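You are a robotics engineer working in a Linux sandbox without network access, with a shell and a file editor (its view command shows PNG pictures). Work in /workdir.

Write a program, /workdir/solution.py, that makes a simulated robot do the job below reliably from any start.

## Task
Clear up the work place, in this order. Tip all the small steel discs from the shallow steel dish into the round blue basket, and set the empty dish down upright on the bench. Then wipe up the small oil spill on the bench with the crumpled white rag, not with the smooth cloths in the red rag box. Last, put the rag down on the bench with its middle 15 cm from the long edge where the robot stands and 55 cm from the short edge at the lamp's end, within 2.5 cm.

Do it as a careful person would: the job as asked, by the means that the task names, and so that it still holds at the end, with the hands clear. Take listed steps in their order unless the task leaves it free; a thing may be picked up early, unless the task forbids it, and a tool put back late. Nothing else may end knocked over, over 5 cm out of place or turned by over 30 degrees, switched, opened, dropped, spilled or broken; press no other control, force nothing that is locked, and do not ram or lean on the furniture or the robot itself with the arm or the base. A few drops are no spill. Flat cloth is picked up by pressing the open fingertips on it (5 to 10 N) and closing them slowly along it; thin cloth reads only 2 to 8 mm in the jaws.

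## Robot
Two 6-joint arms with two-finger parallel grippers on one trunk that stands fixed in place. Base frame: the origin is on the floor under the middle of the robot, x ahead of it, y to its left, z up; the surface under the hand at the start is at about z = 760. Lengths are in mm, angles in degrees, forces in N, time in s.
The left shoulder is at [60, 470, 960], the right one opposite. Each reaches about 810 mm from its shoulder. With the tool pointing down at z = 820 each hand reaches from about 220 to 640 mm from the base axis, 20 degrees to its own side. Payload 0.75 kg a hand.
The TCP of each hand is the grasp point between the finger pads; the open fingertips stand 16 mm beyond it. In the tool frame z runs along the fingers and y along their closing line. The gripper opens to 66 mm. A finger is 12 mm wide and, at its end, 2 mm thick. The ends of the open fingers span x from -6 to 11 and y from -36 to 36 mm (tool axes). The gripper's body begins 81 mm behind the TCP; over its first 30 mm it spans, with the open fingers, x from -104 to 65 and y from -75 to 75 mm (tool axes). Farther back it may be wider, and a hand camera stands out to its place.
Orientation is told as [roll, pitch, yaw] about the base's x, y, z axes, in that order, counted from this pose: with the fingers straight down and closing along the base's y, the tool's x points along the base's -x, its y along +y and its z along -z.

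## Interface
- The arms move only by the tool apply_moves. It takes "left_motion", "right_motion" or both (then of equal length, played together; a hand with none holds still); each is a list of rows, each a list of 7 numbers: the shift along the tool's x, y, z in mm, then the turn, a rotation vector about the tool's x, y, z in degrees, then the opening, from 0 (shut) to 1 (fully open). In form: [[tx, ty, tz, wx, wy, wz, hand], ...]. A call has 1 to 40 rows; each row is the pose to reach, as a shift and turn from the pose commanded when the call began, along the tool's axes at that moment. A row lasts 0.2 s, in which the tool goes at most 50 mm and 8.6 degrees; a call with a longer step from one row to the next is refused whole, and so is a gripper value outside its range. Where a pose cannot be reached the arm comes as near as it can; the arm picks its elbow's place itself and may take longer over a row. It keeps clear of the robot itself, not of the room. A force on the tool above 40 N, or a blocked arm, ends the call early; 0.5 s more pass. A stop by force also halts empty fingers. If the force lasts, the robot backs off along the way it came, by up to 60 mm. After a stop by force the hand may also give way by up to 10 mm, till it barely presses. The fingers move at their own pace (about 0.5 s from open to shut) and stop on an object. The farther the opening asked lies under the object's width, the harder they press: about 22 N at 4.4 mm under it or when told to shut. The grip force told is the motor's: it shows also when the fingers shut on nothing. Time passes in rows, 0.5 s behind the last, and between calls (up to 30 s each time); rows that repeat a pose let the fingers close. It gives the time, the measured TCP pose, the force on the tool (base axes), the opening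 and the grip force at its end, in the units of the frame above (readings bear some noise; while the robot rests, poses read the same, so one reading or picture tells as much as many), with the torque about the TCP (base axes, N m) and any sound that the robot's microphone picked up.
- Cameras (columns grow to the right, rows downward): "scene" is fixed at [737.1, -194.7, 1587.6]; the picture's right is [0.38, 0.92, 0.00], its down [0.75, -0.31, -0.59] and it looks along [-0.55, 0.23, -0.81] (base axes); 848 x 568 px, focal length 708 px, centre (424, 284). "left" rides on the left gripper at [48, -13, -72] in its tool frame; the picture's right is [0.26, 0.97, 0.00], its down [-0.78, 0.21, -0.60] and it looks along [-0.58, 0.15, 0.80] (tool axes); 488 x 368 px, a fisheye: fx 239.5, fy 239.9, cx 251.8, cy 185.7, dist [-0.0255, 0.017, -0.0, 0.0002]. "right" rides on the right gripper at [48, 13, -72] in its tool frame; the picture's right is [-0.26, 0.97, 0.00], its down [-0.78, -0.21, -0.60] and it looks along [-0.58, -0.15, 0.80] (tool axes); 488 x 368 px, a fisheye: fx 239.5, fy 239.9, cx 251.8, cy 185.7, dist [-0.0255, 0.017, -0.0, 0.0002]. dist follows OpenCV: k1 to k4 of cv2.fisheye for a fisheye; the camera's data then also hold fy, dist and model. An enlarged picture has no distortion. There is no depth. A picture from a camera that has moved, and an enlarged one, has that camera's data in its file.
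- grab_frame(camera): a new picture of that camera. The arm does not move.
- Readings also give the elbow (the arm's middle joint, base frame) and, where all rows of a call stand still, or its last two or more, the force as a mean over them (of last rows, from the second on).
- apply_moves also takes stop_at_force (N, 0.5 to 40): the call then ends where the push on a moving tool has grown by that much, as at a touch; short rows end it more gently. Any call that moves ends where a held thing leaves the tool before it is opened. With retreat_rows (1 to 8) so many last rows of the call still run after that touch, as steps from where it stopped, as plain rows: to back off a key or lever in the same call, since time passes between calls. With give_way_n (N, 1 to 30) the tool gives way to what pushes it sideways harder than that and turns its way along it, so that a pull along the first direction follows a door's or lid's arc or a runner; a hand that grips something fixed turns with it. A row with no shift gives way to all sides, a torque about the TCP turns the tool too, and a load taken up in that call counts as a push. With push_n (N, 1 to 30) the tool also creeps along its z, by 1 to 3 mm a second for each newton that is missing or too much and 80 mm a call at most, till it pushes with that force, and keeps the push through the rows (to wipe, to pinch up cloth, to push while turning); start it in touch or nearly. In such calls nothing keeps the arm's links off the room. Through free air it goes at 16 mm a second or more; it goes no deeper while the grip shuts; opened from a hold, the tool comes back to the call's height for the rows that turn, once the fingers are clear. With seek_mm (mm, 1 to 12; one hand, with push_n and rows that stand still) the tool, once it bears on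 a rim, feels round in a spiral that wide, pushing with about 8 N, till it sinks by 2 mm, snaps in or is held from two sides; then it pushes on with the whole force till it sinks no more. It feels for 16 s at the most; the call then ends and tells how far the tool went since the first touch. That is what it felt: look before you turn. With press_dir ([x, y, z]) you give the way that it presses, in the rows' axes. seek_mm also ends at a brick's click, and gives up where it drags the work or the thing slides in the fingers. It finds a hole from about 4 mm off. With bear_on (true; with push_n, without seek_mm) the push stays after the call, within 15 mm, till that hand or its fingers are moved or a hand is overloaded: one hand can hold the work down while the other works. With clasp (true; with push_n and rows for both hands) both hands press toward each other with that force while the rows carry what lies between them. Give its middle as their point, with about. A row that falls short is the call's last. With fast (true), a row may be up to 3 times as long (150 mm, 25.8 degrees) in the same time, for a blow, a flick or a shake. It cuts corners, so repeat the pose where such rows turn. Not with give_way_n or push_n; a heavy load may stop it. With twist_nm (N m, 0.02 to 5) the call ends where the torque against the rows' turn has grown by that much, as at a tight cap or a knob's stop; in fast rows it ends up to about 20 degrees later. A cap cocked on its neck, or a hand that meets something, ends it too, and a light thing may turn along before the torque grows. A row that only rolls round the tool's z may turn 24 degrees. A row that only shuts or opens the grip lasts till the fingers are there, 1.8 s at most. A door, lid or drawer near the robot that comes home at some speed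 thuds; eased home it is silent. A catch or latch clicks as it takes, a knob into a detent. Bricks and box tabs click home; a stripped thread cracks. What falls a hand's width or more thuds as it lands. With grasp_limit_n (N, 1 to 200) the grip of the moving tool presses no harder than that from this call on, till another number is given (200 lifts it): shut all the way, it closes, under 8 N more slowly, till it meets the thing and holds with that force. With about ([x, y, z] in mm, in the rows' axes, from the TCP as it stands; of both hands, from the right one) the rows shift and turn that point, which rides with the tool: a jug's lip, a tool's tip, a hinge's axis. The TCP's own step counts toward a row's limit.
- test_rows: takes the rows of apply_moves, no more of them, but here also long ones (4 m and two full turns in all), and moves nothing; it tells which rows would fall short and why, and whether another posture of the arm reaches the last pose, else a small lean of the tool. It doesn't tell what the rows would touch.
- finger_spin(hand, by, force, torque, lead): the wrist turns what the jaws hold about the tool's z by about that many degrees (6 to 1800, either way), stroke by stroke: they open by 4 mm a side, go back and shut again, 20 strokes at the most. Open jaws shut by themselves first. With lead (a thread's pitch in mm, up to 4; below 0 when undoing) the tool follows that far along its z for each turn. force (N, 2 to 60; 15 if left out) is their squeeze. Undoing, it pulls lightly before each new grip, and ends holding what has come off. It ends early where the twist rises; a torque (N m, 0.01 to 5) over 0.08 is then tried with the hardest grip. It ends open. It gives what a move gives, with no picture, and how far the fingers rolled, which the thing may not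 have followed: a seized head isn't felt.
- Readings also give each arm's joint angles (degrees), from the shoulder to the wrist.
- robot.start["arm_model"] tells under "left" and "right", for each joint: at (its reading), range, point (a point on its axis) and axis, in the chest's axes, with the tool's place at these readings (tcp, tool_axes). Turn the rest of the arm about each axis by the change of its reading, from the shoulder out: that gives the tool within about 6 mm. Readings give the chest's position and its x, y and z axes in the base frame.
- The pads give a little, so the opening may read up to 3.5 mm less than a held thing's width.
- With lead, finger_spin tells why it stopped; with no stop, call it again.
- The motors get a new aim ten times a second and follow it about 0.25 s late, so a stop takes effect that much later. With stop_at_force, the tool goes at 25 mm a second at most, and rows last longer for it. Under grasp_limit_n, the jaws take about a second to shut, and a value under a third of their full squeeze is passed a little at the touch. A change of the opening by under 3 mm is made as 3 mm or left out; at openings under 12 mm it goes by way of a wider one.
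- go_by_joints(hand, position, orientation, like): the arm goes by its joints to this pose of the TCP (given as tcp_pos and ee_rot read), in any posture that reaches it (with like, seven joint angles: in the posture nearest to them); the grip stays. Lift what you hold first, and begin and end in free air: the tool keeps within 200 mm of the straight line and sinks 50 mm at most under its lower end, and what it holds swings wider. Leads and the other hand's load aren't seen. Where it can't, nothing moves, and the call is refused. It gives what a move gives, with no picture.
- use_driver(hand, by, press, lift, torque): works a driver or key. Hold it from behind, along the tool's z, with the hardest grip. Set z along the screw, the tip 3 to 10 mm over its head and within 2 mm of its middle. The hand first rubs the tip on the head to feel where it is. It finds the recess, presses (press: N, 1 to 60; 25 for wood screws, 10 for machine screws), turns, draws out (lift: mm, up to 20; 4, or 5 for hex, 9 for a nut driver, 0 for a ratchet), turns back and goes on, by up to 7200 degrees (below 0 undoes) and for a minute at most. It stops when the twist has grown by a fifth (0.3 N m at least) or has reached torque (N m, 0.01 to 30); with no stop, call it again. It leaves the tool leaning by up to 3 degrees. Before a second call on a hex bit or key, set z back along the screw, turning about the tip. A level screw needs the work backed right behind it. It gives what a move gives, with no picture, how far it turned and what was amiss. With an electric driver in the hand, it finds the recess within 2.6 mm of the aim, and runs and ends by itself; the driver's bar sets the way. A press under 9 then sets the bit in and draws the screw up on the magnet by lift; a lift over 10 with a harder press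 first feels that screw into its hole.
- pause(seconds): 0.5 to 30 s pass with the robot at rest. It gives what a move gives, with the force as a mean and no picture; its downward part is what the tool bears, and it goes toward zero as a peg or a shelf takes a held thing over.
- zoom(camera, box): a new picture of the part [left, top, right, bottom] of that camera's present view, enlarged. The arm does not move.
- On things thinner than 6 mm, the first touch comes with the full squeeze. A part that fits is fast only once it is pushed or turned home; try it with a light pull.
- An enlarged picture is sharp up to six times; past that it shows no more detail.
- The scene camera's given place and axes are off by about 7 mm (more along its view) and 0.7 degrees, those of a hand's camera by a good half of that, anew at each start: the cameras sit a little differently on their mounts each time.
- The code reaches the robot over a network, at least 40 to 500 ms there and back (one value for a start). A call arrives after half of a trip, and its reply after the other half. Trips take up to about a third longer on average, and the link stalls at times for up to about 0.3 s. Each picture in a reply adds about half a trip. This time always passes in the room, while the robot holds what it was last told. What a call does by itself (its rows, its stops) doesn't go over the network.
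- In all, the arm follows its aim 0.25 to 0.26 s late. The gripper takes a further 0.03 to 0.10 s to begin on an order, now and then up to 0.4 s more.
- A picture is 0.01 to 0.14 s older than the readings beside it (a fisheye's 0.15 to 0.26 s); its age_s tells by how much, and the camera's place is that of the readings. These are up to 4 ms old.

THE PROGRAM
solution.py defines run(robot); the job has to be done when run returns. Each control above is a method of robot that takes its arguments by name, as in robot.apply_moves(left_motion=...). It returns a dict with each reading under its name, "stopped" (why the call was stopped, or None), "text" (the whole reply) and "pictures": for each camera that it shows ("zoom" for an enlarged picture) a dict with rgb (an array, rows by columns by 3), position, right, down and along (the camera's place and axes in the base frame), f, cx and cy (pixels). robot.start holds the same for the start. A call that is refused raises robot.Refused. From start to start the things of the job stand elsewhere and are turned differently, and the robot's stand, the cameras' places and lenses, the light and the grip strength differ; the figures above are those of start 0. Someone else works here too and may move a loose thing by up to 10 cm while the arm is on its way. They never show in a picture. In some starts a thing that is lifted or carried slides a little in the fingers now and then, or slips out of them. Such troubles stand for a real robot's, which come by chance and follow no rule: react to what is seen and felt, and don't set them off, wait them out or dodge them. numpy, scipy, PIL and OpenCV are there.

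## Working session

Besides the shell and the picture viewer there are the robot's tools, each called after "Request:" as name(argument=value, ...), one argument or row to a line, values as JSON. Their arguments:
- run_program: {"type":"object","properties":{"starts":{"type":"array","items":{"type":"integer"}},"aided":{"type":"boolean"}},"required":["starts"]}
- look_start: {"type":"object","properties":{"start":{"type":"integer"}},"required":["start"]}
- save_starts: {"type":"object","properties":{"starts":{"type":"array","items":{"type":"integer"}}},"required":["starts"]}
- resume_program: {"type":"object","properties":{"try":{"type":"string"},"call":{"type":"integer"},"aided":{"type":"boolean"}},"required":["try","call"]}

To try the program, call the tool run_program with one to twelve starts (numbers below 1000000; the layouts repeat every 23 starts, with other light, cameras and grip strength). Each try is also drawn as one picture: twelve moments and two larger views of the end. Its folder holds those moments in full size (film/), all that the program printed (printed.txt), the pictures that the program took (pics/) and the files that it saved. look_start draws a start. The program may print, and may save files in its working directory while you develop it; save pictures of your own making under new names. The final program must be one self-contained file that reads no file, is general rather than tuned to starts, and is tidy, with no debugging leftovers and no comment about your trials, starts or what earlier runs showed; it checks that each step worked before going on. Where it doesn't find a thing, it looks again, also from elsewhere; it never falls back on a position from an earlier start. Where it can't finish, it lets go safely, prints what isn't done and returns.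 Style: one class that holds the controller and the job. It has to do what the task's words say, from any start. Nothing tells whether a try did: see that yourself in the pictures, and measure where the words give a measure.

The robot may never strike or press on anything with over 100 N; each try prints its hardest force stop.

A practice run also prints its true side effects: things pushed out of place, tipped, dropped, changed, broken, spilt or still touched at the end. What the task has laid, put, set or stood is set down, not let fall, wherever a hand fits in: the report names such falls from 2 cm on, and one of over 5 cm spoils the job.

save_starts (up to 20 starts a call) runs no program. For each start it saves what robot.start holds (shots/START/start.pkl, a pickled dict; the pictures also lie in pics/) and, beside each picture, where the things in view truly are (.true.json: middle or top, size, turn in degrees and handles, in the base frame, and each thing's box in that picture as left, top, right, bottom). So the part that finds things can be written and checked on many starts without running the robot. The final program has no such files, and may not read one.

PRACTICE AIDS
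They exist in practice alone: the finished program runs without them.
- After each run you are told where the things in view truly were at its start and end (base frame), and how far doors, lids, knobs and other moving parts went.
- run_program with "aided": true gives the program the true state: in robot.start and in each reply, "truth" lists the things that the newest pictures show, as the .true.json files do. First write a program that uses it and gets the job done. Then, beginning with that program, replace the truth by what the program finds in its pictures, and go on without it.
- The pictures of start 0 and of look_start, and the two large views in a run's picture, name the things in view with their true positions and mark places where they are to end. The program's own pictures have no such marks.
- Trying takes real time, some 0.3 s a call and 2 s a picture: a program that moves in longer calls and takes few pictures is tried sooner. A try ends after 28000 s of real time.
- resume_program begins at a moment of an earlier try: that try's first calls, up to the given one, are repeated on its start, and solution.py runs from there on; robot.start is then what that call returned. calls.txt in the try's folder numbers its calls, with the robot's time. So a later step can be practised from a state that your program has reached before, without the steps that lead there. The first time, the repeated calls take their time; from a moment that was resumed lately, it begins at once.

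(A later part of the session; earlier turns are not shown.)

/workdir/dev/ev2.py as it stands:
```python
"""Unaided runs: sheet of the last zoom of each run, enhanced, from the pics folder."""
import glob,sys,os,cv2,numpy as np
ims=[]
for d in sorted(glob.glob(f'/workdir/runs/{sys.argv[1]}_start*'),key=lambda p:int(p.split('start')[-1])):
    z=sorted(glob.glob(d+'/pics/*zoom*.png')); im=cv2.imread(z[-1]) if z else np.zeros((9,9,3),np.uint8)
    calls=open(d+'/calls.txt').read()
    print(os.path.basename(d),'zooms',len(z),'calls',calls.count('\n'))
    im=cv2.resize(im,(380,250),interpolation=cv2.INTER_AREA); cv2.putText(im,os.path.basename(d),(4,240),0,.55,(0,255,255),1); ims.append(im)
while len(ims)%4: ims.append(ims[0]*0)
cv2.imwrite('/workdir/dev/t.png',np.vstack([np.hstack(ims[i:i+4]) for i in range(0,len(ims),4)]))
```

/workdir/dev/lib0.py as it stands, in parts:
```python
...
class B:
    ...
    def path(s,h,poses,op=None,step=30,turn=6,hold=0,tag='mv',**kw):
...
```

Request:
run_program(
  starts=[4600,4601,4602,4603,4604,4605,4606,4607,4608,4609,4610,4611],
)

```text
start 4600: the program ran to its end; ended at 280 s after 122 calls; force stops 0; side effects: none; picture: runs/033_start4600/film.png
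truly, at the start (base frame, mm): steel sample dish middle [278.0, 94.0, 772.0], turned 168.0 degrees; blue basket middle [445.0, 40.0, 793.0], turned -90.0 degrees; sample disc middle [266.0, 96.0, 765.0], turned -95.0 degrees; sample disc middle [282.0, 82.0, 765.0], turned -95.0 degrees; sample disc middle [286.0, 103.0, 765.0], turned -130.0 degrees; sample disc middle [246.0, 101.0, 765.0], turned -157.0 degrees; sample disc middle [253.0, 73.0, 765.0], turned 175.0 degrees; sample disc middle [279.0, 61.0, 765.0], turned -146.0 degrees; sample disc middle [304.0, 74.0, 765.0], turned -143.0 degrees; sample disc middle [310.0, 102.0, 765.0], turned 174.0 degrees; sample disc middle [292.0, 124.0, 765.0], turned 174.0 degrees; sample disc middle [263.0, 123.0, 765.0], turned -72.0 degrees; white rag middle [313.0, -197.0, 768.0], its own corners [[227.0, -219.0, 760.0], [349.0, -282.0, 760.0], [387.0, -168.0, 764.0], [282.0, -105.0, 760.0]], 76% lying open; dimmer dial middle [557.0, 136.0, 797.0], turned to 0.0 degrees (shut 0.0, open 270.0); passed disc middle [451.0, -310.0, 770.0], turned -61.0 degrees; lamp dimmer middle [582.0, 244.0, 794.0], turned -4.0 degrees
truly, at the end (base frame, mm): steel sample dish middle [421.0, 431.0, 772.0], turned 162.0 degrees; blue basket middle [445.0, 40.0, 793.0], turned -90.0 degrees; sample disc middle [481.0, 60.0, 769.0], turned -58.0 degrees; sample disc middle [460.0, 61.0, 765.0], turned -95.0 degrees; sample disc middle [464.0, 68.0, 767.0], turned 143.0 degrees; sample disc middle [478.0, 34.0, 766.0], turned -168.0 degrees; sample disc middle [478.0, 28.0, 765.0], turned -80.0 degrees; sample disc middle [441.0, 36.0, 766.0], turned 51.0 degrees; sample disc middle [427.0, 47.0, 765.0], turned -128.0 degrees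; sample disc middle [445.0, 73.0, 766.0], turned 138.0 degrees; sample disc middle [440.0, 72.0, 765.0], turned -77.0 degrees; sample disc middle [464.0, 56.0, 767.0], turned -165.0 degrees; white rag middle [343.0, 266.0, 769.0], its own corners [[406.0, 270.0, 760.0], [357.0, 280.0, 760.0], [321.0, 286.0, 764.0], [333.0, 247.0, 762.0]], 25% lying open; steel disc middle [316.0, -377.0, 764.0], turned -13.0 degrees; steel disc middle [336.0, -377.0, 764.0], turned 27.0 degrees; steel disc middle [320.0, -369.0, 761.0], turned -67.0 degrees
truly, parts that move: dimmer dial turns from 0 (shut) to 270 (open) degrees: 0 at the start, 0 to 0 on the way, 0 at the end

start 4601: the program ran to its end; ended at 238 s after 122 calls; force stops 0; side effects: none; picture: runs/033_start4601/film.png
truly, at the start (base frame, mm): steel sample dish middle [273.0, 178.0, 772.0], turned -14.0 degrees; blue basket middle [445.0, 40.0, 793.0], turned -90.0 degrees; sample disc middle [285.0, 175.0, 765.0], turned 83.0 degrees; sample disc middle [270.0, 190.0, 765.0], turned 83.0 degrees; sample disc middle [265.0, 169.0, 765.0], turned 48.0 degrees; sample disc middle [305.0, 170.0, 765.0], turned 20.0 degrees; sample disc middle [299.0, 198.0, 765.0], turned -7.0 degrees; sample disc middle [274.0, 211.0, 765.0], turned 32.0 degrees; sample disc middle [248.0, 199.0, 765.0], turned 35.0 degrees; sample disc middle [241.0, 171.0, 765.0], turned -8.0 degrees; sample disc middle [258.0, 149.0, 765.0], turned -8.0 degrees; sample disc middle [287.0, 148.0, 765.0], turned 106.0 degrees; white rag middle [313.0, -197.0, 768.0], its own corners [[227.0, -219.0, 760.0], [349.0, -282.0, 760.0], [387.0, -168.0, 764.0], [282.0, -105.0, 760.0]], 76% lying open; dimmer dial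 middle [557.0, 136.0, 797.0], turned to 0.0 degrees (shut 0.0, open 270.0); lamp dimmer middle [582.0, 244.0, 794.0], turned -4.0 degrees; passed disc middle [451.0, -310.0, 770.0], turned -61.0 degrees
truly, at the end (base frame, mm): steel sample dish middle [415.0, 438.0, 772.0], turned -23.0 degrees; blue basket middle [445.0, 40.0, 793.0], turned -90.0 degrees; sample disc middle [449.0, 64.0, 765.0], turned 93.0 degrees; sample disc middle [469.0, 62.0, 766.0], turned -84.0 degrees; sample disc middle [434.0, 48.0, 765.0], turned 102.0 degrees; sample disc middle [434.0, 73.0, 766.0], turned 66.0 degrees; sample disc middle [453.0, 66.0, 767.0], turned -100.0 degrees; sample disc middle [486.0, 51.0, 769.0], turned 113.0 degrees; sample disc middle [472.0, 38.0, 765.0], turned 33.0 degrees; sample disc middle [456.0, 27.0, 765.0], turned 108.0 degrees; sample disc middle [455.0, 45.0, 766.0], turned -166.0 degrees; white rag middle [334.0, 270.0, 771.0], its own corners [[377.0, 223.0, 760.0], [364.0, 265.0, 761.0], [315.0, 278.0, 760.0], [305.0, 247.0, 762.0]], 25% lying open; steel disc middle [316.0, -377.0, 764.0], turned -13.0 degrees; steel disc middle [320.0, -369.0, 761.0], turned -67.0 degrees; steel disc middle [336.0, -377.0, 764.0], turned 27.0 degrees; steel disc middle [313.0, -390.0, 763.0], turned -11.0 degrees
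truly, parts that move: dimmer dial turns from 0 (shut) to 270 (open) degrees: 0 at the start, 0 to 0 on the way, 0 at the end

start 4602: the program ran to its end; ended at 335 s after 158 calls; force stops 0; side effects: none; picture: runs/033_start4602/film.png
truly, at the start (base frame, mm): steel sample dish middle [268.0, 134.0, 772.0], turned 108.0 degrees; blue basket middle [445.0, 40.0, 793.0], turned -90.0 degrees; sample disc middle [264.0, 146.0, 765.0], turned -155.0 degrees; sample disc middle [260.0, 125.0, 765.0], turned -155.0 degrees; sample disc middle [280.0, 131.0, 765.0], turned 170.0 degrees; sample disc middle [258.0, 165.0, 765.0], turned 142.0 degrees; sample disc middle [237.0, 145.0, 765.0], turned 115.0 degrees; sample disc middle [240.0, 117.0, 765.0], turned 154.0 degrees; sample disc middle [264.0, 102.0, 765.0], turned 157.0 degrees; sample disc middle [291.0, 110.0, 765.0], turned 114.0 degrees; sample disc middle [300.0, 137.0, 765.0], turned 114.0 degrees; sample disc middle [286.0, 161.0, 765.0], turned -132.0 degrees; white rag middle [313.0, -197.0, 768.0], its own corners [[227.0, -219.0, 760.0], [348.0, -282.0, 760.0], [387.0, -169.0, 764.0], [282.0, -105.0, 760.0]], 76% lying open; dimmer dial middle [557.0, 136.0, 797.0], turned to 0.0 degrees (shut 0.0, open 270.0); lamp dimmer middle [582.0, 244.0, 794.0], turned -5.0 degrees
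truly, at the end (base frame, mm): steel sample dish middle [423.0, 434.0, 772.0], turned 86.0 degrees; blue basket middle [445.0, 40.0, 793.0], turned -90.0 degrees; sample disc middle [478.0, 58.0, 767.0], turned -19.0 degrees; sample disc middle [478.0, 31.0, 765.0], turned -80.0 degrees; sample disc middle [466.0, 74.0, 768.0], turned -168.0 degrees; sample disc middle [463.0, 64.0, 767.0], turned -27.0 degrees; sample disc middle [479.0, 62.0, 770.0], turned 3.0 degrees; sample disc middle [458.0, 47.0, 767.0], turned 144.0 degrees; sample disc middle [455.0, 36.0, 765.0], turned -58.0 degrees; sample disc middle [435.0, 47.0, 766.0], turned 146.0 degrees; sample disc middle [434.0, 63.0, 765.0], turned -179.0 degrees; sample disc middle [420.0, 64.0, 766.0], turned -103.0 degrees; white rag middle [342.0, 273.0, 771.0], its own corners [[346.0, 239.0, 760.0], [383.0, 268.0, 761.0], [337.0, 274.0, 775.0], [321.0, 267.0, 760.0]], 22% lying open; steel disc middle [316.0, -377.0, 764.0], turned -13.0 degrees; steel disc middle [336.0, -377.0, 764.0], turned 27.0 degrees; steel disc middle [320.0, -369.0, 761.0], turned -67.0 degrees
truly, parts that move: dimmer dial turns from 0 (shut) to 270 (open) degrees: 0 at the start, 0 to 0 on the way, 0 at the end

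start 4603: the program ran to its end; ended at 283 s after 133 calls; force stops 0; side effects: none; picture: runs/033_start4603/film.png
truly, at the start (base frame, mm): steel sample dish middle [261.0, 132.0, 772.0], turned 130.0 degrees; blue basket middle [445.0, 40.0, 793.0], turned -90.0 degrees; sample disc middle [253.0, 141.0, 765.0], turned -133.0 degrees; sample disc middle [257.0, 120.0, 765.0], turned -133.0 degrees; sample disc middle [273.0, 134.0, 765.0], turned -168.0 degrees; sample disc middle [240.0, 157.0, 765.0], turned 165.0 degrees; sample disc middle [228.0, 131.0, 765.0], turned 137.0 degrees; sample disc middle [242.0, 106.0, 765.0], turned 176.0 degrees; sample disc middle [269.0, 100.0, 765.0], turned 180.0 degrees; sample disc middle [291.0, 119.0, 765.0], turned 136.0 degrees; sample disc middle [290.0, 147.0, 765.0], turned 136.0 degrees; sample disc middle [267.0, 164.0, 765.0], turned -110.0 degrees; white rag middle [313.0, -197.0, 768.0], its own corners [[227.0, -219.0, 760.0], [348.0, -282.0, 760.0], [387.0, -169.0, 764.0], [282.0, -105.0, 760.0]], 76% lying open; dimmer dial middle [557.0, 136.0, 797.0], turned to 0.0 degrees (shut 0.0, open 270.0); lamp dimmer middle [582.0, 244.0, 794.0], turned -5.0 degrees; passed disc middle [450.0, -310.0, 770.0], turned -61.0 degrees
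truly, at the end (base frame, mm): steel sample dish middle [423.0, 426.0, 772.0], turned 128.0 degrees; blue basket middle [445.0, 40.0, 793.0], turned -90.0 degrees; sample disc middle [459.0, 60.0, 766.0], turned -42.0 degrees; sample disc middle [442.0, 70.0, 767.0], turned 10.0 degrees; sample disc middle [479.0, 39.0, 765.0], turned 18.0 degrees; sample disc middle [469.0, 18.0, 765.0], turned 32.0 degrees; sample disc middle [455.0, 32.0, 765.0], turned -125.0 degrees; sample disc middle [430.0, 44.0, 774.0], turned -28.0 degrees; sample disc middle [436.0, 76.0, 767.0], turned -78.0 degrees; sample disc middle [477.0, 50.0, 766.0], turned -131.0 degrees; sample disc middle [439.0, 53.0, 766.0], turned -77.0 degrees; white rag middle [345.0, 272.0, 769.0], its own corners [[354.0, 244.0, 767.0], [379.0, 264.0, 760.0], [325.0, 289.0, 765.0], [305.0, 284.0, 760.0]], 33% lying open; steel disc middle [316.0, -377.0, 764.0], turned -13.0 degrees; steel disc middle [336.0, -377.0, 764.0], turned 27.0 degrees; steel disc middle [320.0, -369.0, 761.0], turned -67.0 degrees; steel disc middle [313.0, -390.0, 763.0], turned -11.0 degrees
truly, parts that move: dimmer dial turns from 0 (shut) to 270 (open) degrees: 0 at the start, 0 to 0 on the way, 0 at the end

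start 4604: the program ran to its end; ended at 252 s after 122 calls; force stops 0; side effects: none; picture: runs/033_start4604/film.png
truly, at the start (base frame, mm): steel sample dish middle [308.0, 223.0, 772.0], turned 52.0 degrees; blue basket middle [445.0, 40.0, 793.0], turned -90.0 degrees; sample disc middle [316.0, 233.0, 765.0], turned 149.0 degrees; sample disc middle [296.0, 225.0, 765.0], turned 149.0 degrees; sample disc middle [313.0, 212.0, 765.0], turned 114.0 degrees; sample disc middle [328.0, 249.0, 765.0], turned 86.0 degrees; sample disc middle [300.0, 255.0, 765.0], turned 59.0 degrees; sample disc middle [279.0, 237.0, 765.0], turned 98.0 degrees; sample disc middle [279.0, 208.0, 765.0], turned 101.0 degrees; sample disc middle [301.0, 191.0, 765.0], turned 58.0 degrees; sample disc middle [329.0, 198.0, 765.0], turned 58.0 degrees; sample disc middle [341.0, 223.0, 765.0], turned 172.0 degrees; green bench top top [635.0, -650.0, 760.0], turned -90.0 degrees; white rag middle [313.0, -197.0, 768.0], its own corners [[227.0, -219.0, 760.0], [348.0, -282.0, 760.0], [387.0, -169.0, 764.0], [282.0, -105.0, 760.0]], 76% lying open; lamp dimmer middle [582.0, 244.0, 794.0], turned -5.0 degrees; dimmer dial middle [557.0, 136.0, 797.0], turned to 0.0 degrees (shut 0.0, open 270.0)
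truly, at the end (base frame, mm): steel sample dish middle [410.0, 441.0, 772.0], turned 40.0 degrees; blue basket middle [445.0, 40.0, 793.0], turned -90.0 degrees; sample disc middle [476.0, 45.0, 766.0], turned 80.0 degrees; sample disc middle [454.0, 60.0, 770.0], turned 81.0 degrees; sample disc middle [433.0, 73.0, 768.0], turned 78.0 degrees; sample disc middle [439.0, 71.0, 767.0], turned -100.0 degrees; sample disc middle [465.0, 68.0, 766.0], turned 174.0 degrees; sample disc middle [479.0, 44.0, 767.0], turned 42.0 degrees; sample disc middle [456.0, 30.0, 765.0], turned 5.0 degrees; sample disc middle [460.0, 52.0, 765.0], turned 137.0 degrees; sample disc middle [451.0, 54.0, 767.0], turned 113.0 degrees; white rag middle [346.0, 282.0, 769.0], its own corners [[374.0, 234.0, 761.0], [381.0, 272.0, 762.0], [359.0, 305.0, 760.0], [315.0, 289.0, 764.0]], 33% lying open; steel disc middle [316.0, -377.0, 764.0], turned -13.0 degrees; steel disc middle [336.0, -377.0, 764.0], turned 27.0 degrees; steel disc middle [320.0, -369.0, 761.0], turned -67.0 degrees; steel disc middle [346.0, -364.0, 761.0], turned -9.0 degrees
truly, parts that move: dimmer dial turns from 0 (shut) to 270 (open) degrees: 0 at the start, 0 to 0 on the way, 0 at the end

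start 4605: the program ran to its end; ended at 311 s after 141 calls; force stops 0; side effects: none; picture: runs/033_start4605/film.png
truly, at the start (base frame, mm): steel sample dish middle [319.0, 213.0, 772.0], turned 59.0 degrees; blue basket middle [445.0, 40.0, 793.0], turned -90.0 degrees; sample disc middle [325.0, 223.0, 765.0], turned 155.0 degrees; sample disc middle [307.0, 213.0, 765.0], turned 156.0 degrees; sample disc middle [325.0, 202.0, 765.0], turned 121.0 degrees; sample disc middle [336.0, 241.0, 765.0], turned 93.0 degrees; sample disc middle [308.0, 244.0, 765.0], turned 65.0 degrees; sample disc middle [288.0, 223.0, 765.0], turned 105.0 degrees; sample disc middle [292.0, 195.0, 765.0], turned 108.0 degrees; sample disc middle [316.0, 181.0, 765.0], turned 64.0 degrees; sample disc middle [342.0, 190.0, 765.0], turned 65.0 degrees; sample disc middle [351.0, 217.0, 765.0], turned 179.0 degrees; green bench top top [635.0, -650.0, 760.0], turned -90.0 degrees; white rag middle [313.0, -197.0, 768.0], its own corners [[227.0, -219.0, 760.0], [349.0, -282.0, 760.0], [387.0, -168.0, 764.0], [282.0, -105.0, 760.0]], 76% lying open; lamp dimmer middle [582.0, 244.0, 794.0], turned -4.0 degrees; dimmer dial middle [557.0, 136.0, 797.0], turned to 0.0 degrees (shut 0.0, open 270.0)
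truly, at the end (base frame, mm): steel sample dish middle [419.0, 433.0, 772.0], turned 51.0 degrees; blue basket middle [445.0, 40.0, 793.0], turned -90.0 degrees; sample disc middle [454.0, 73.0, 766.0], turned 36.0 degrees; sample disc middle [454.0, 52.0, 770.0], turned 139.0 degrees; sample disc middle [460.0, 50.0, 767.0], turned -145.0 degrees; sample disc middle [479.0, 50.0, 767.0], turned -29.0 degrees; sample disc middle [473.0, 62.0, 770.0], turned 92.0 degrees; sample disc middle [469.0, 27.0, 765.0], turned -36.0 degrees; sample disc middle [452.0, 42.0, 766.0], turned -162.0 degrees; sample disc middle [430.0, 71.0, 765.0], turned 109.0 degrees; green bench top top [635.0, -650.0, 760.0], turned -90.0 degrees; white rag middle [349.0, 270.0, 769.0], its own corners [[319.0, 253.0, 760.0], [370.0, 216.0, 760.0], [375.0, 275.0, 763.0], [337.0, 305.0, 760.0]], 29% lying open; steel disc middle [316.0, -377.0, 764.0], turned -13.0 degrees; steel disc middle [320.0, -369.0, 761.0], turned -67.0 degrees; steel disc middle [336.0, -377.0, 764.0], turned 27.0 degrees; steel disc middle [313.0, -390.0, 763.0], turned -11.0 degrees
truly, parts that move: dimmer dial turns from 0 (shut) to 270 (open) degrees: 0 at the start, 0 to 0 on the way, 0 at the end

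start 4606: the program ran to its end; ended at 246 s after 123 calls; force stops 0; side effects: none; picture: runs/033_start4606/film.png
truly, at the start (base frame, mm): steel sample dish middle [364.0, 205.0, 772.0], turned -81.0 degrees; blue basket middle [445.0, 40.0, 793.0], turned -90.0 degrees; sample disc middle [366.0, 193.0, 765.0], turned 16.0 degrees; sample disc middle [374.0, 213.0, 765.0], turned 16.0 degrees; sample disc middle [353.0, 209.0, 765.0], turned -19.0 degrees; sample disc middle [369.0, 173.0, 765.0], turned -47.0 degrees; sample disc middle [392.0, 189.0, 765.0], turned -74.0 degrees; sample disc middle [394.0, 217.0, 765.0], turned -35.0 degrees; sample disc middle [373.0, 236.0, 765.0], turned -32.0 degrees; sample disc middle [345.0, 232.0, 765.0], turned -75.0 degrees; sample disc middle [332.0, 207.0, 765.0], turned -75.0 degrees; sample disc middle [342.0, 181.0, 765.0], turned 39.0 degrees; green bench top top [635.0, -650.0, 760.0], turned -90.0 degrees; white rag middle [313.0, -197.0, 768.0], its own corners [[227.0, -219.0, 760.0], [348.0, -282.0, 760.0], [387.0, -169.0, 764.0], [282.0, -105.0, 760.0]], 76% lying open; small red box middle [594.0, -72.0, 798.0], turned -98.0 degrees; large red box middle [599.0, -55.0, 795.0], turned -98.0 degrees
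truly, at the end (base frame, mm): steel sample dish middle [421.0, 432.0, 772.0], turned -76.0 degrees; blue basket middle [445.0, 40.0, 793.0], turned -90.0 degrees; sample disc middle [461.0, 64.0, 765.0], turned 157.0 degrees; sample disc middle [441.0, 63.0, 768.0], turned 36.0 degrees; sample disc middle [464.0, 60.0, 766.0], turned -4.0 degrees; sample disc middle [433.0, 33.0, 765.0], turned 134.0 degrees; sample disc middle [443.0, 51.0, 767.0], turned 2.0 degrees; sample disc middle [455.0, 77.0, 769.0], turned -68.0 degrees; sample disc middle [432.0, 62.0, 765.0], turned 136.0 degrees; sample disc middle [446.0, 72.0, 766.0], turned -171.0 degrees; sample disc middle [473.0, 61.0, 768.0], turned 106.0 degrees; sample disc middle [471.0, 23.0, 765.0], turned -37.0 degrees; white rag middle [352.0, 274.0, 771.0], its own corners [[358.0, 223.0, 763.0], [384.0, 235.0, 760.0], [375.0, 289.0, 767.0], [302.0, 275.0, 763.0]], 25% lying open; steel disc middle [316.0, -377.0, 764.0], turned -13.0 degrees; steel disc middle [320.0, -369.0, 761.0], turned -67.0 degrees; steel disc middle [336.0, -377.0, 764.0], turned 27.0 degrees
truly, parts that move: dimmer dial turns from 0 (shut) to 270 (open) degrees: 0 at the start, 0 to 0 on the way, 0 at the end; lamp head turns from 0 (shut) to 45 (open) degrees: -0 at the start, -0 to -0 on the way, -0 at the end

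start 4607: the program ran to its end; ended at 246 s after 122 calls; force stops 0; side effects: none; picture: runs/033_start4607/film.png
truly, at the start (base frame, mm): steel sample dish middle [265.0, 200.0, 772.0], turned 116.0 degrees; blue basket middle [445.0, 40.0, 793.0], turned -90.0 degrees; sample disc middle [260.0, 211.0, 765.0], turned -147.0 degrees; sample disc middle [258.0, 190.0, 765.0], turned -147.0 degrees; sample disc middle [277.0, 199.0, 765.0], turned 178.0 degrees; sample disc middle [251.0, 229.0, 765.0], turned 151.0 degrees; sample disc middle [233.0, 207.0, 765.0], turned 123.0 degrees; sample disc middle [240.0, 179.0, 765.0], turned 162.0 degrees; sample disc middle [265.0, 167.0, 765.0], turned 165.0 degrees; sample disc middle [291.0, 180.0, 765.0], turned 122.0 degrees; sample disc middle [297.0, 208.0, 765.0], turned 122.0 degrees; sample disc middle [279.0, 229.0, 765.0], turned -124.0 degrees; white rag middle [313.0, -197.0, 768.0], its own corners [[227.0, -219.0, 760.0], [348.0, -282.0, 760.0], [387.0, -169.0, 764.0], [282.0, -105.0, 760.0]], 76% lying open; dimmer dial middle [557.0, 136.0, 797.0], turned to 0.0 degrees (shut 0.0, open 270.0); small red box middle [594.0, -72.0, 798.0], turned -98.0 degrees; passed disc middle [450.0, -310.0, 770.0], turned -61.0 degrees
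truly, at the end (base frame, mm): steel sample dish middle [422.0, 427.0, 772.0], turned 113.0 degrees; blue basket middle [445.0, 40.0, 793.0], turned -90.0 degrees; sample disc middle [455.0, 73.0, 766.0], turned 120.0 degrees; sample disc middle [460.0, 59.0, 765.0], turned -90.0 degrees; sample disc middle [430.0, 65.0, 766.0], turned 74.0 degrees; sample disc middle [458.0, 72.0, 768.0], turned -66.0 degrees; sample disc middle [451.0, 49.0, 767.0], turned 47.0 degrees; sample disc middle [435.0, 25.0, 765.0], turned -173.0 degrees; sample disc middle [444.0, 73.0, 765.0], turned 145.0 degrees; sample disc middle [435.0, 54.0, 768.0], turned -87.0 degrees; sample disc middle [423.0, 56.0, 766.0], turned -106.0 degrees; sample disc middle [435.0, 74.0, 768.0], turned -143.0 degrees; white rag middle [344.0, 274.0, 768.0], its own corners [[371.0, 250.0, 761.0], [390.0, 253.0, 760.0], [339.0, 292.0, 773.0], [307.0, 284.0, 760.0]], 33% lying open; steel disc middle [316.0, -377.0, 764.0], turned -13.0 degrees; steel disc middle [336.0, -377.0, 764.0], turned 27.0 degrees; steel disc middle [320.0, -369.0, 761.0], turned -67.0 degrees
truly, parts that move: dimmer dial turns from 0 (shut) to 270 (open) degrees: 0 at the start, 0 to 0 on the way, 0 at the end

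start 4608: the program ran to its end; ended at 297 s after 155 calls; force stops 0; side effects: none; picture: runs/033_start4608/film.png
truly, at the start (base frame, mm): steel sample dish middle [286.0, 165.0, 772.0], turned 83.0 degrees; blue basket middle [445.0, 40.0, 793.0], turned -90.0 degrees; sample disc middle [287.0, 177.0, 765.0], turned 180.0 degrees; sample disc middle [275.0, 160.0, 765.0], turned -180.0 degrees; sample disc middle [296.0, 158.0, 765.0], turned 145.0 degrees; sample disc middle [290.0, 197.0, 765.0], turned 117.0 degrees; sample disc middle [263.0, 188.0, 765.0], turned 90.0 degrees; sample disc middle [254.0, 162.0, 765.0], turned 129.0 degrees; sample disc middle [268.0, 138.0, 765.0], turned 132.0 degrees; sample disc middle [297.0, 134.0, 765.0], turned 89.0 degrees; sample disc middle [317.0, 154.0, 765.0], turned 89.0 degrees; sample disc middle [314.0, 182.0, 765.0], turned -157.0 degrees; green bench top top [635.0, -650.0, 760.0], turned -90.0 degrees; white rag middle [313.0, -197.0, 768.0], its own corners [[227.0, -219.0, 760.0], [349.0, -282.0, 760.0], [387.0, -168.0, 764.0], [282.0, -105.0, 760.0]], 76% lying open; dimmer dial middle [557.0, 136.0, 797.0], turned to 0.0 degrees (shut 0.0, open 270.0); lamp dimmer middle [582.0, 244.0, 794.0], turned -4.0 degrees
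truly, at the end (base frame, mm): steel sample dish middle [414.0, 431.0, 772.0], turned 74.0 degrees; blue basket middle [445.0, 40.0, 793.0], turned -90.0 degrees; sample disc middle [478.0, 52.0, 766.0], turned 65.0 degrees; sample disc middle [426.0, 62.0, 766.0], turned -180.0 degrees; sample disc middle [466.0, 67.0, 766.0], turned -110.0 degrees; sample disc middle [458.0, 49.0, 768.0], turned 20.0 degrees; sample disc middle [477.0, 26.0, 765.0], turned -64.0 degrees; sample disc middle [452.0, 40.0, 766.0], turned 89.0 degrees; sample disc middle [419.0, 55.0, 765.0], turned 104.0 degrees; sample disc middle [460.0, 74.0, 768.0], turned -37.0 degrees; white rag middle [340.0, 277.0, 772.0], its own corners [[371.0, 251.0, 766.0], [353.0, 271.0, 766.0], [310.0, 299.0, 764.0], [327.0, 264.0, 768.0]], 19% lying open; steel disc middle [316.0, -377.0, 764.0], turned -13.0 degrees; steel disc middle [336.0, -377.0, 764.0], turned 27.0 degrees; steel disc middle [320.0, -369.0, 761.0], turned -67.0 degrees; steel disc middle [313.0, -390.0, 763.0], turned -11.0 degrees; steel disc middle [303.0, -384.0, 761.0], turned -59.0 degrees
truly, parts that move: dimmer dial turns from 0 (shut) to 270 (open) degrees: 0 at the start, 0 to 0 on the way, 0 at the end

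start 4609: the program ran to its end; ended at 251 s after 125 calls; force stops 0; side effects: none; picture: runs/033_start4609/film.png
truly, at the start (base frame, mm): steel sample dish middle [374.0, 263.0, 772.0], turned -146.0 degrees; blue basket middle [495.0, 90.0, 793.0], turned -90.0 degrees; sample disc middle [364.0, 256.0, 765.0], turned -50.0 degrees; sample disc middle [385.0, 257.0, 765.0], turned -49.0 degrees; sample disc middle [373.0, 275.0, 765.0], turned -84.0 degrees; sample disc middle [347.0, 245.0, 765.0], turned -112.0 degrees; sample disc middle [371.0, 230.0, 765.0], turned -140.0 degrees; sample disc middle [398.0, 240.0, 765.0], turned -100.0 degrees; sample disc middle [406.0, 267.0, 765.0], turned -97.0 degrees; sample disc middle [391.0, 291.0, 765.0], turned -141.0 degrees; sample disc middle [362.0, 293.0, 765.0], turned -140.0 degrees; sample disc middle [343.0, 273.0, 765.0], turned -26.0 degrees; green bench top top [685.0, -600.0, 760.0], turned -90.0 degrees; white rag middle [363.0, -147.0, 768.0], its own corners [[277.0, -169.0, 760.0], [398.0, -232.0, 760.0], [437.0, -119.0, 764.0], [332.0, -55.0, 760.0]], 76% lying open; dimmer dial middle [607.0, 186.0, 797.0], turned to 0.0 degrees (shut 0.0, open 270.0); lamp dimmer middle [632.0, 294.0, 794.0], turned -5.0 degrees
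truly, at the end (base frame, mm): steel sample dish middle [469.0, 474.0, 772.0], turned -143.0 degrees; blue basket middle [495.0, 90.0, 793.0], turned -90.0 degrees; sample disc middle [538.0, 95.0, 770.0], turned -131.0 degrees; sample disc middle [523.0, 109.0, 765.0], turned -131.0 degrees; sample disc middle [509.0, 123.0, 767.0], turned -100.0 degrees; sample disc middle [504.0, 107.0, 767.0], turned 165.0 degrees; sample disc middle [514.0, 84.0, 768.0], turned 21.0 degrees; sample disc middle [504.0, 83.0, 766.0], turned -41.0 degrees; sample disc middle [521.0, 87.0, 765.0], turned -96.0 degrees; green bench top top [685.0, -600.0, 760.0], turned -90.0 degrees; white rag middle [393.0, 318.0, 768.0], its own corners [[411.0, 310.0, 760.0], [416.0, 281.0, 760.0], [393.0, 362.0, 763.0], [370.0, 318.0, 760.0]], 32% lying open; steel disc middle [345.0, -351.0, 763.0], turned -57.0 degrees; steel disc middle [343.0, -365.0, 761.0], turned -53.0 degrees; steel disc middle [353.0, -334.0, 761.0], turned -59.0 degrees; steel disc middle [366.0, -327.0, 764.0], turned -13.0 degrees; steel disc middle [363.0, -340.0, 763.0], turned -11.0 degrees
truly, parts that move: dimmer dial turns from 0 (shut) to 270 (open) degrees: 0 at the start, 0 to 0 on the way, 0 at the end

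start 4610: the program ran to its end; ended at 233 s after 123 calls; force stops 0; side effects: none; picture: runs/033_start4610/film.png
truly, at the start (base frame, mm): steel sample dish middle [304.0, 212.0, 772.0], turned -176.0 degrees; blue basket middle [445.0, 40.0, 793.0], turned -90.0 degrees; sample disc middle [292.0, 211.0, 765.0], turned -79.0 degrees; sample disc middle [311.0, 202.0, 765.0], turned -79.0 degrees; sample disc middle [309.0, 223.0, 765.0], turned -114.0 degrees; sample disc middle [271.0, 209.0, 765.0], turned -141.0 degrees; sample disc middle [286.0, 185.0, 765.0], turned -169.0 degrees; sample disc middle [314.0, 181.0, 765.0], turned -130.0 degrees; sample disc middle [334.0, 200.0, 765.0], turned -127.0 degrees; sample disc middle [332.0, 228.0, 765.0], turned -170.0 degrees; sample disc middle [309.0, 244.0, 765.0], turned -170.0 degrees; sample disc middle [282.0, 236.0, 765.0], turned -56.0 degrees; white rag middle [313.0, -197.0, 768.0], its own corners [[227.0, -219.0, 760.0], [349.0, -282.0, 760.0], [387.0, -168.0, 764.0], [282.0, -105.0, 760.0]], 76% lying open; dimmer dial middle [557.0, 136.0, 797.0], turned to 0.0 degrees (shut 0.0, open 270.0); lamp dimmer middle [582.0, 244.0, 794.0], turned -4.0 degrees; passed disc middle [451.0, -310.0, 770.0], turned -61.0 degrees
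truly, at the end (base frame, mm): steel sample dish middle [420.0, 436.0, 772.0], turned 179.0 degrees; blue basket middle [445.0, 40.0, 793.0], turned -90.0 degrees; sample disc middle [471.0, 44.0, 766.0], turned 18.0 degrees; sample disc middle [475.0, 72.0, 770.0], turned -150.0 degrees; sample disc middle [481.0, 40.0, 767.0], turned 59.0 degrees; sample disc middle [470.0, 51.0, 767.0], turned 101.0 degrees; sample disc middle [468.0, 29.0, 765.0], turned -87.0 degrees; sample disc middle [454.0, 28.0, 766.0], turned 65.0 degrees; sample disc middle [459.0, 63.0, 765.0], turned -46.0 degrees; sample disc middle [453.0, 54.0, 768.0], turned 84.0 degrees; sample disc middle [432.0, 61.0, 766.0], turned -115.0 degrees; sample disc middle [442.0, 54.0, 766.0], turned 87.0 degrees; white rag middle [349.0, 272.0, 769.0], its own corners [[341.0, 251.0, 763.0], [378.0, 233.0, 760.0], [378.0, 294.0, 764.0], [317.0, 297.0, 760.0]], 32% lying open; steel disc middle [316.0, -377.0, 764.0], turned -13.0 degrees; steel disc middle [336.0, -377.0, 764.0], turned 27.0 degrees; steel disc middle [320.0, -369.0, 761.0], turned -67.0 degrees
truly, parts that move: dimmer dial turns from 0 (shut) to 270 (open) degrees: 0 at the start, 0 to 0 on the way, 0 at the end

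start 4611: the program ran to its end; ended at 301 s after 162 calls; force stops 0; side effects: none; picture: runs/033_start4611/film.png
truly, at the start (base frame, mm): steel sample dish middle [275.0, 154.0, 772.0], turned -166.0 degrees; blue basket middle [445.0, 40.0, 793.0], turned -90.0 degrees; sample disc middle [263.0, 151.0, 765.0], turned -69.0 degrees; sample disc middle [284.0, 145.0, 765.0], turned -69.0 degrees; sample disc middle [278.0, 166.0, 765.0], turned -104.0 degrees; sample disc middle [243.0, 146.0, 765.0], turned -131.0 degrees; sample disc middle [262.0, 124.0, 765.0], turned -159.0 degrees; sample disc middle [290.0, 125.0, 765.0], turned -119.0 degrees; sample disc middle [307.0, 148.0, 765.0], turned -116.0 degrees; sample disc middle [300.0, 175.0, 765.0], turned -160.0 degrees; sample disc middle [274.0, 187.0, 765.0], turned -160.0 degrees; sample disc middle [249.0, 174.0, 765.0], turned -46.0 degrees; green bench top top [635.0, -650.0, 760.0], turned -90.0 degrees; white rag middle [313.0, -197.0, 768.0], its own corners [[227.0, -219.0, 760.0], [349.0, -282.0, 760.0], [387.0, -168.0, 764.0], [282.0, -105.0, 760.0]], 76% lying open; dimmer dial middle [557.0, 136.0, 797.0], turned to 0.0 degrees (shut 0.0, open 270.0); lamp dimmer middle [582.0, 244.0, 794.0], turned -4.0 degrees
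truly, at the end (base frame, mm): steel sample dish middle [425.0, 423.0, 772.0], turned -180.0 degrees; blue basket middle [445.0, 40.0, 793.0], turned -90.0 degrees; sample disc middle [476.0, 57.0, 765.0], turned -102.0 degrees; sample disc middle [456.0, 28.0, 765.0], turned 35.0 degrees; sample disc middle [440.0, 67.0, 766.0], turned -31.0 degrees; sample disc middle [460.0, 72.0, 766.0], turned 123.0 degrees; sample disc middle [452.0, 74.0, 765.0], turned 110.0 degrees; sample disc middle [436.0, 51.0, 765.0], turned -127.0 degrees; sample disc middle [424.0, 43.0, 766.0], turned 33.0 degrees; sample disc middle [427.0, 67.0, 767.0], turned -164.0 degrees; sample disc middle [446.0, 47.0, 766.0], turned 33.0 degrees; sample disc middle [469.0, 53.0, 766.0], turned -37.0 degrees; green bench top top [635.0, -650.0, 760.0], turned -90.0 degrees; white rag middle [348.0, 271.0, 769.0], its own corners [[352.0, 241.0, 771.0], [365.0, 236.0, 761.0], [362.0, 302.0, 760.0], [333.0, 301.0, 760.0]], 31% lying open; steel disc middle [317.0, -377.0, 764.0], turned -13.0 degrees; steel disc middle [320.0, -369.0, 761.0], turned -67.0 degrees
truly, parts that move: dimmer dial turns from 0 (shut) to 270 (open) degrees: 0 at the start, 0 to 0 on the way, 0 at the end
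```

```bash
cd /workdir/dev; python3 ev2.py 033; for s in 4602 4605 4608 4611 4603; do echo == $s; cat ../runs/033_start$s/printed.txt; grep -i -n "stop\|left the\|thud" ../runs/033_start$s/calls.txt | cut -c1-220 | head; done; ls ../runs/033_start4609 ../runs/033_start4609/pics | head -60; head -5 ../runs/033_start4609/calls.txt
```

```text
033_start4600 zooms 2 calls 122
033_start4601 zooms 2 calls 122
033_start4602 zooms 2 calls 158
033_start4603 zooms 3 calls 133
033_start4604 zooms 2 calls 122
033_start4605 zooms 2 calls 141
033_start4606 zooms 2 calls 123
033_start4607 zooms 2 calls 122
033_start4608 zooms 5 calls 155
033_start4609 zooms 2 calls 125
033_start4610 zooms 2 calls 123
033_start4611 zooms 2 calls 162
== 4602
== 4605
== 4608
== 4611
== 4603
../runs/033_start4609:
calls.txt
film
film.png
pics
printed.txt
solution.py

../runs/033_start4609/pics:
000_left.json
000_left.png
000_right.json
000_right.png
000_scene.json
000_scene.png
005_left.json
005_left.png
008_left.json
008_left.png
012_left.json
012_left.png
015_left.json
015_left.png
020_right.json
020_right.png
025_left.json
025_left.png
029_right.json
029_right.png
034_left.json
034_left.png
042_right.json
042_right.png
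055_left.json
055_left.png
060_left.json
060_left.png
063_left.json
063_left.png
067_left.json
067_left.png
072_right.json
072_right.png
075_right.json
075_right.png
079_right.json
079_right.png
082_right.json
082_right.png
086_right.json
086_right.png
114_right.json
114_right.png
115_zoom.json
115_zoom.png
126_right.json
126_right.png
127_zoom.json
127_zoom.png
136_left.json
1 2.8 s go_by_joints
2 4.3 s go_by_joints
3 5.5 s pause
4 5.6 s grab_frame
5 7.5 s go_by_joints
```

View /workdir/dev/t.png

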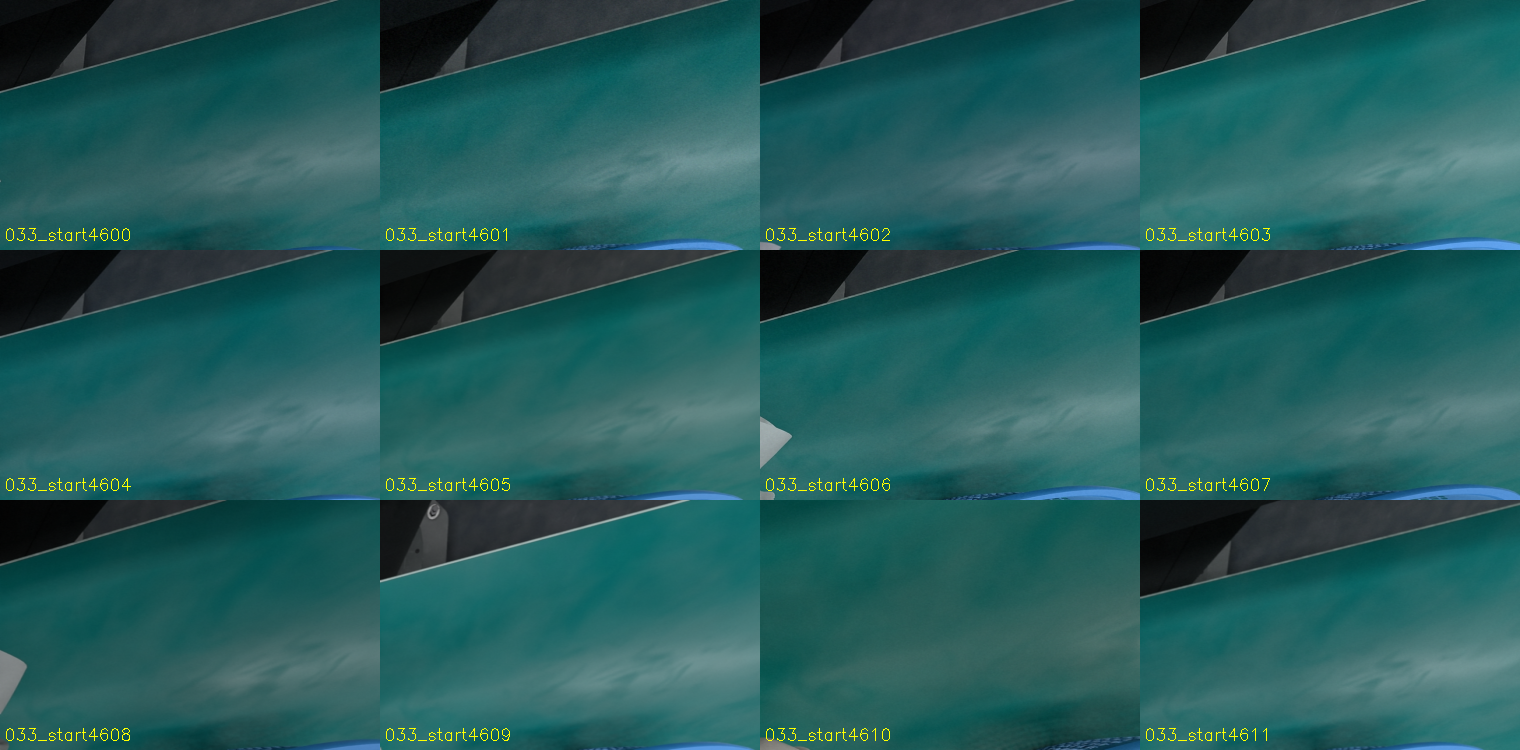

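View /workdir/runs/033_start4610/film.png

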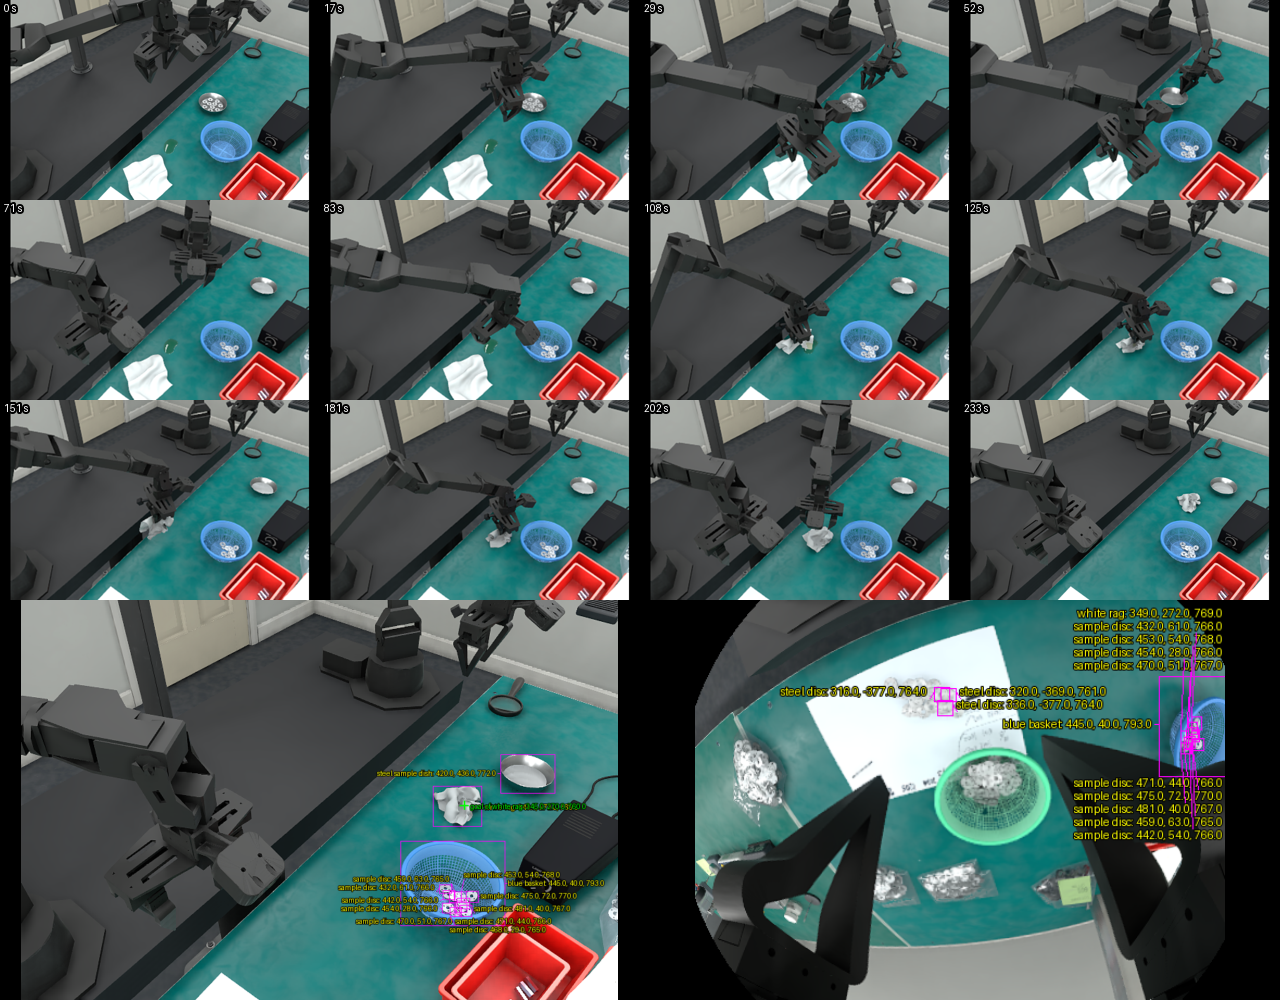

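```bash
cd /workdir/dev; python3 - <<'E'
import glob,cv2,numpy as np,json,os
ims=[]
for s in range(4600,4612):
    d=f'/workdir/runs/033_start{s}'
    best=None
    for p in sorted(glob.glob(d+'/pics/*_left.png')):
        im=cv2.imread(p); b,g,r=im.astype(float).transpose(2,0,1)
        m=(b-g>0.17*b+5)&(b-r>0.3*b)
        n=int(os.path.basename(p)[:3])
        if n<55: continue
        ys,xs=np.nonzero(m)
        if len(xs)<500: continue
        c=np.array([np.median(xs),np.median(ys)]); cost=np.linalg.norm(c-[252,186])
        if best is None or cost<best[0]: best=(cost,im,c,n)
    _,im,c,n=best; x,y=c.astype(int)
    cr=im[max(y-55,0):y+55,max(x-55,0):x+55]; cr=cv2.resize(cr,(370,370),interpolation=cv2.INTER_CUBIC); cv2.putText(cr,f'{s} #{n}',(4,360),0,.6,(0,255,255),1); ims.append(cr)
cv2.imwrite('t.png',np.vstack([np.hstack(ims[i:i+4]) for i in range(0,12,4)]))
E
```

```text
(no output)
```

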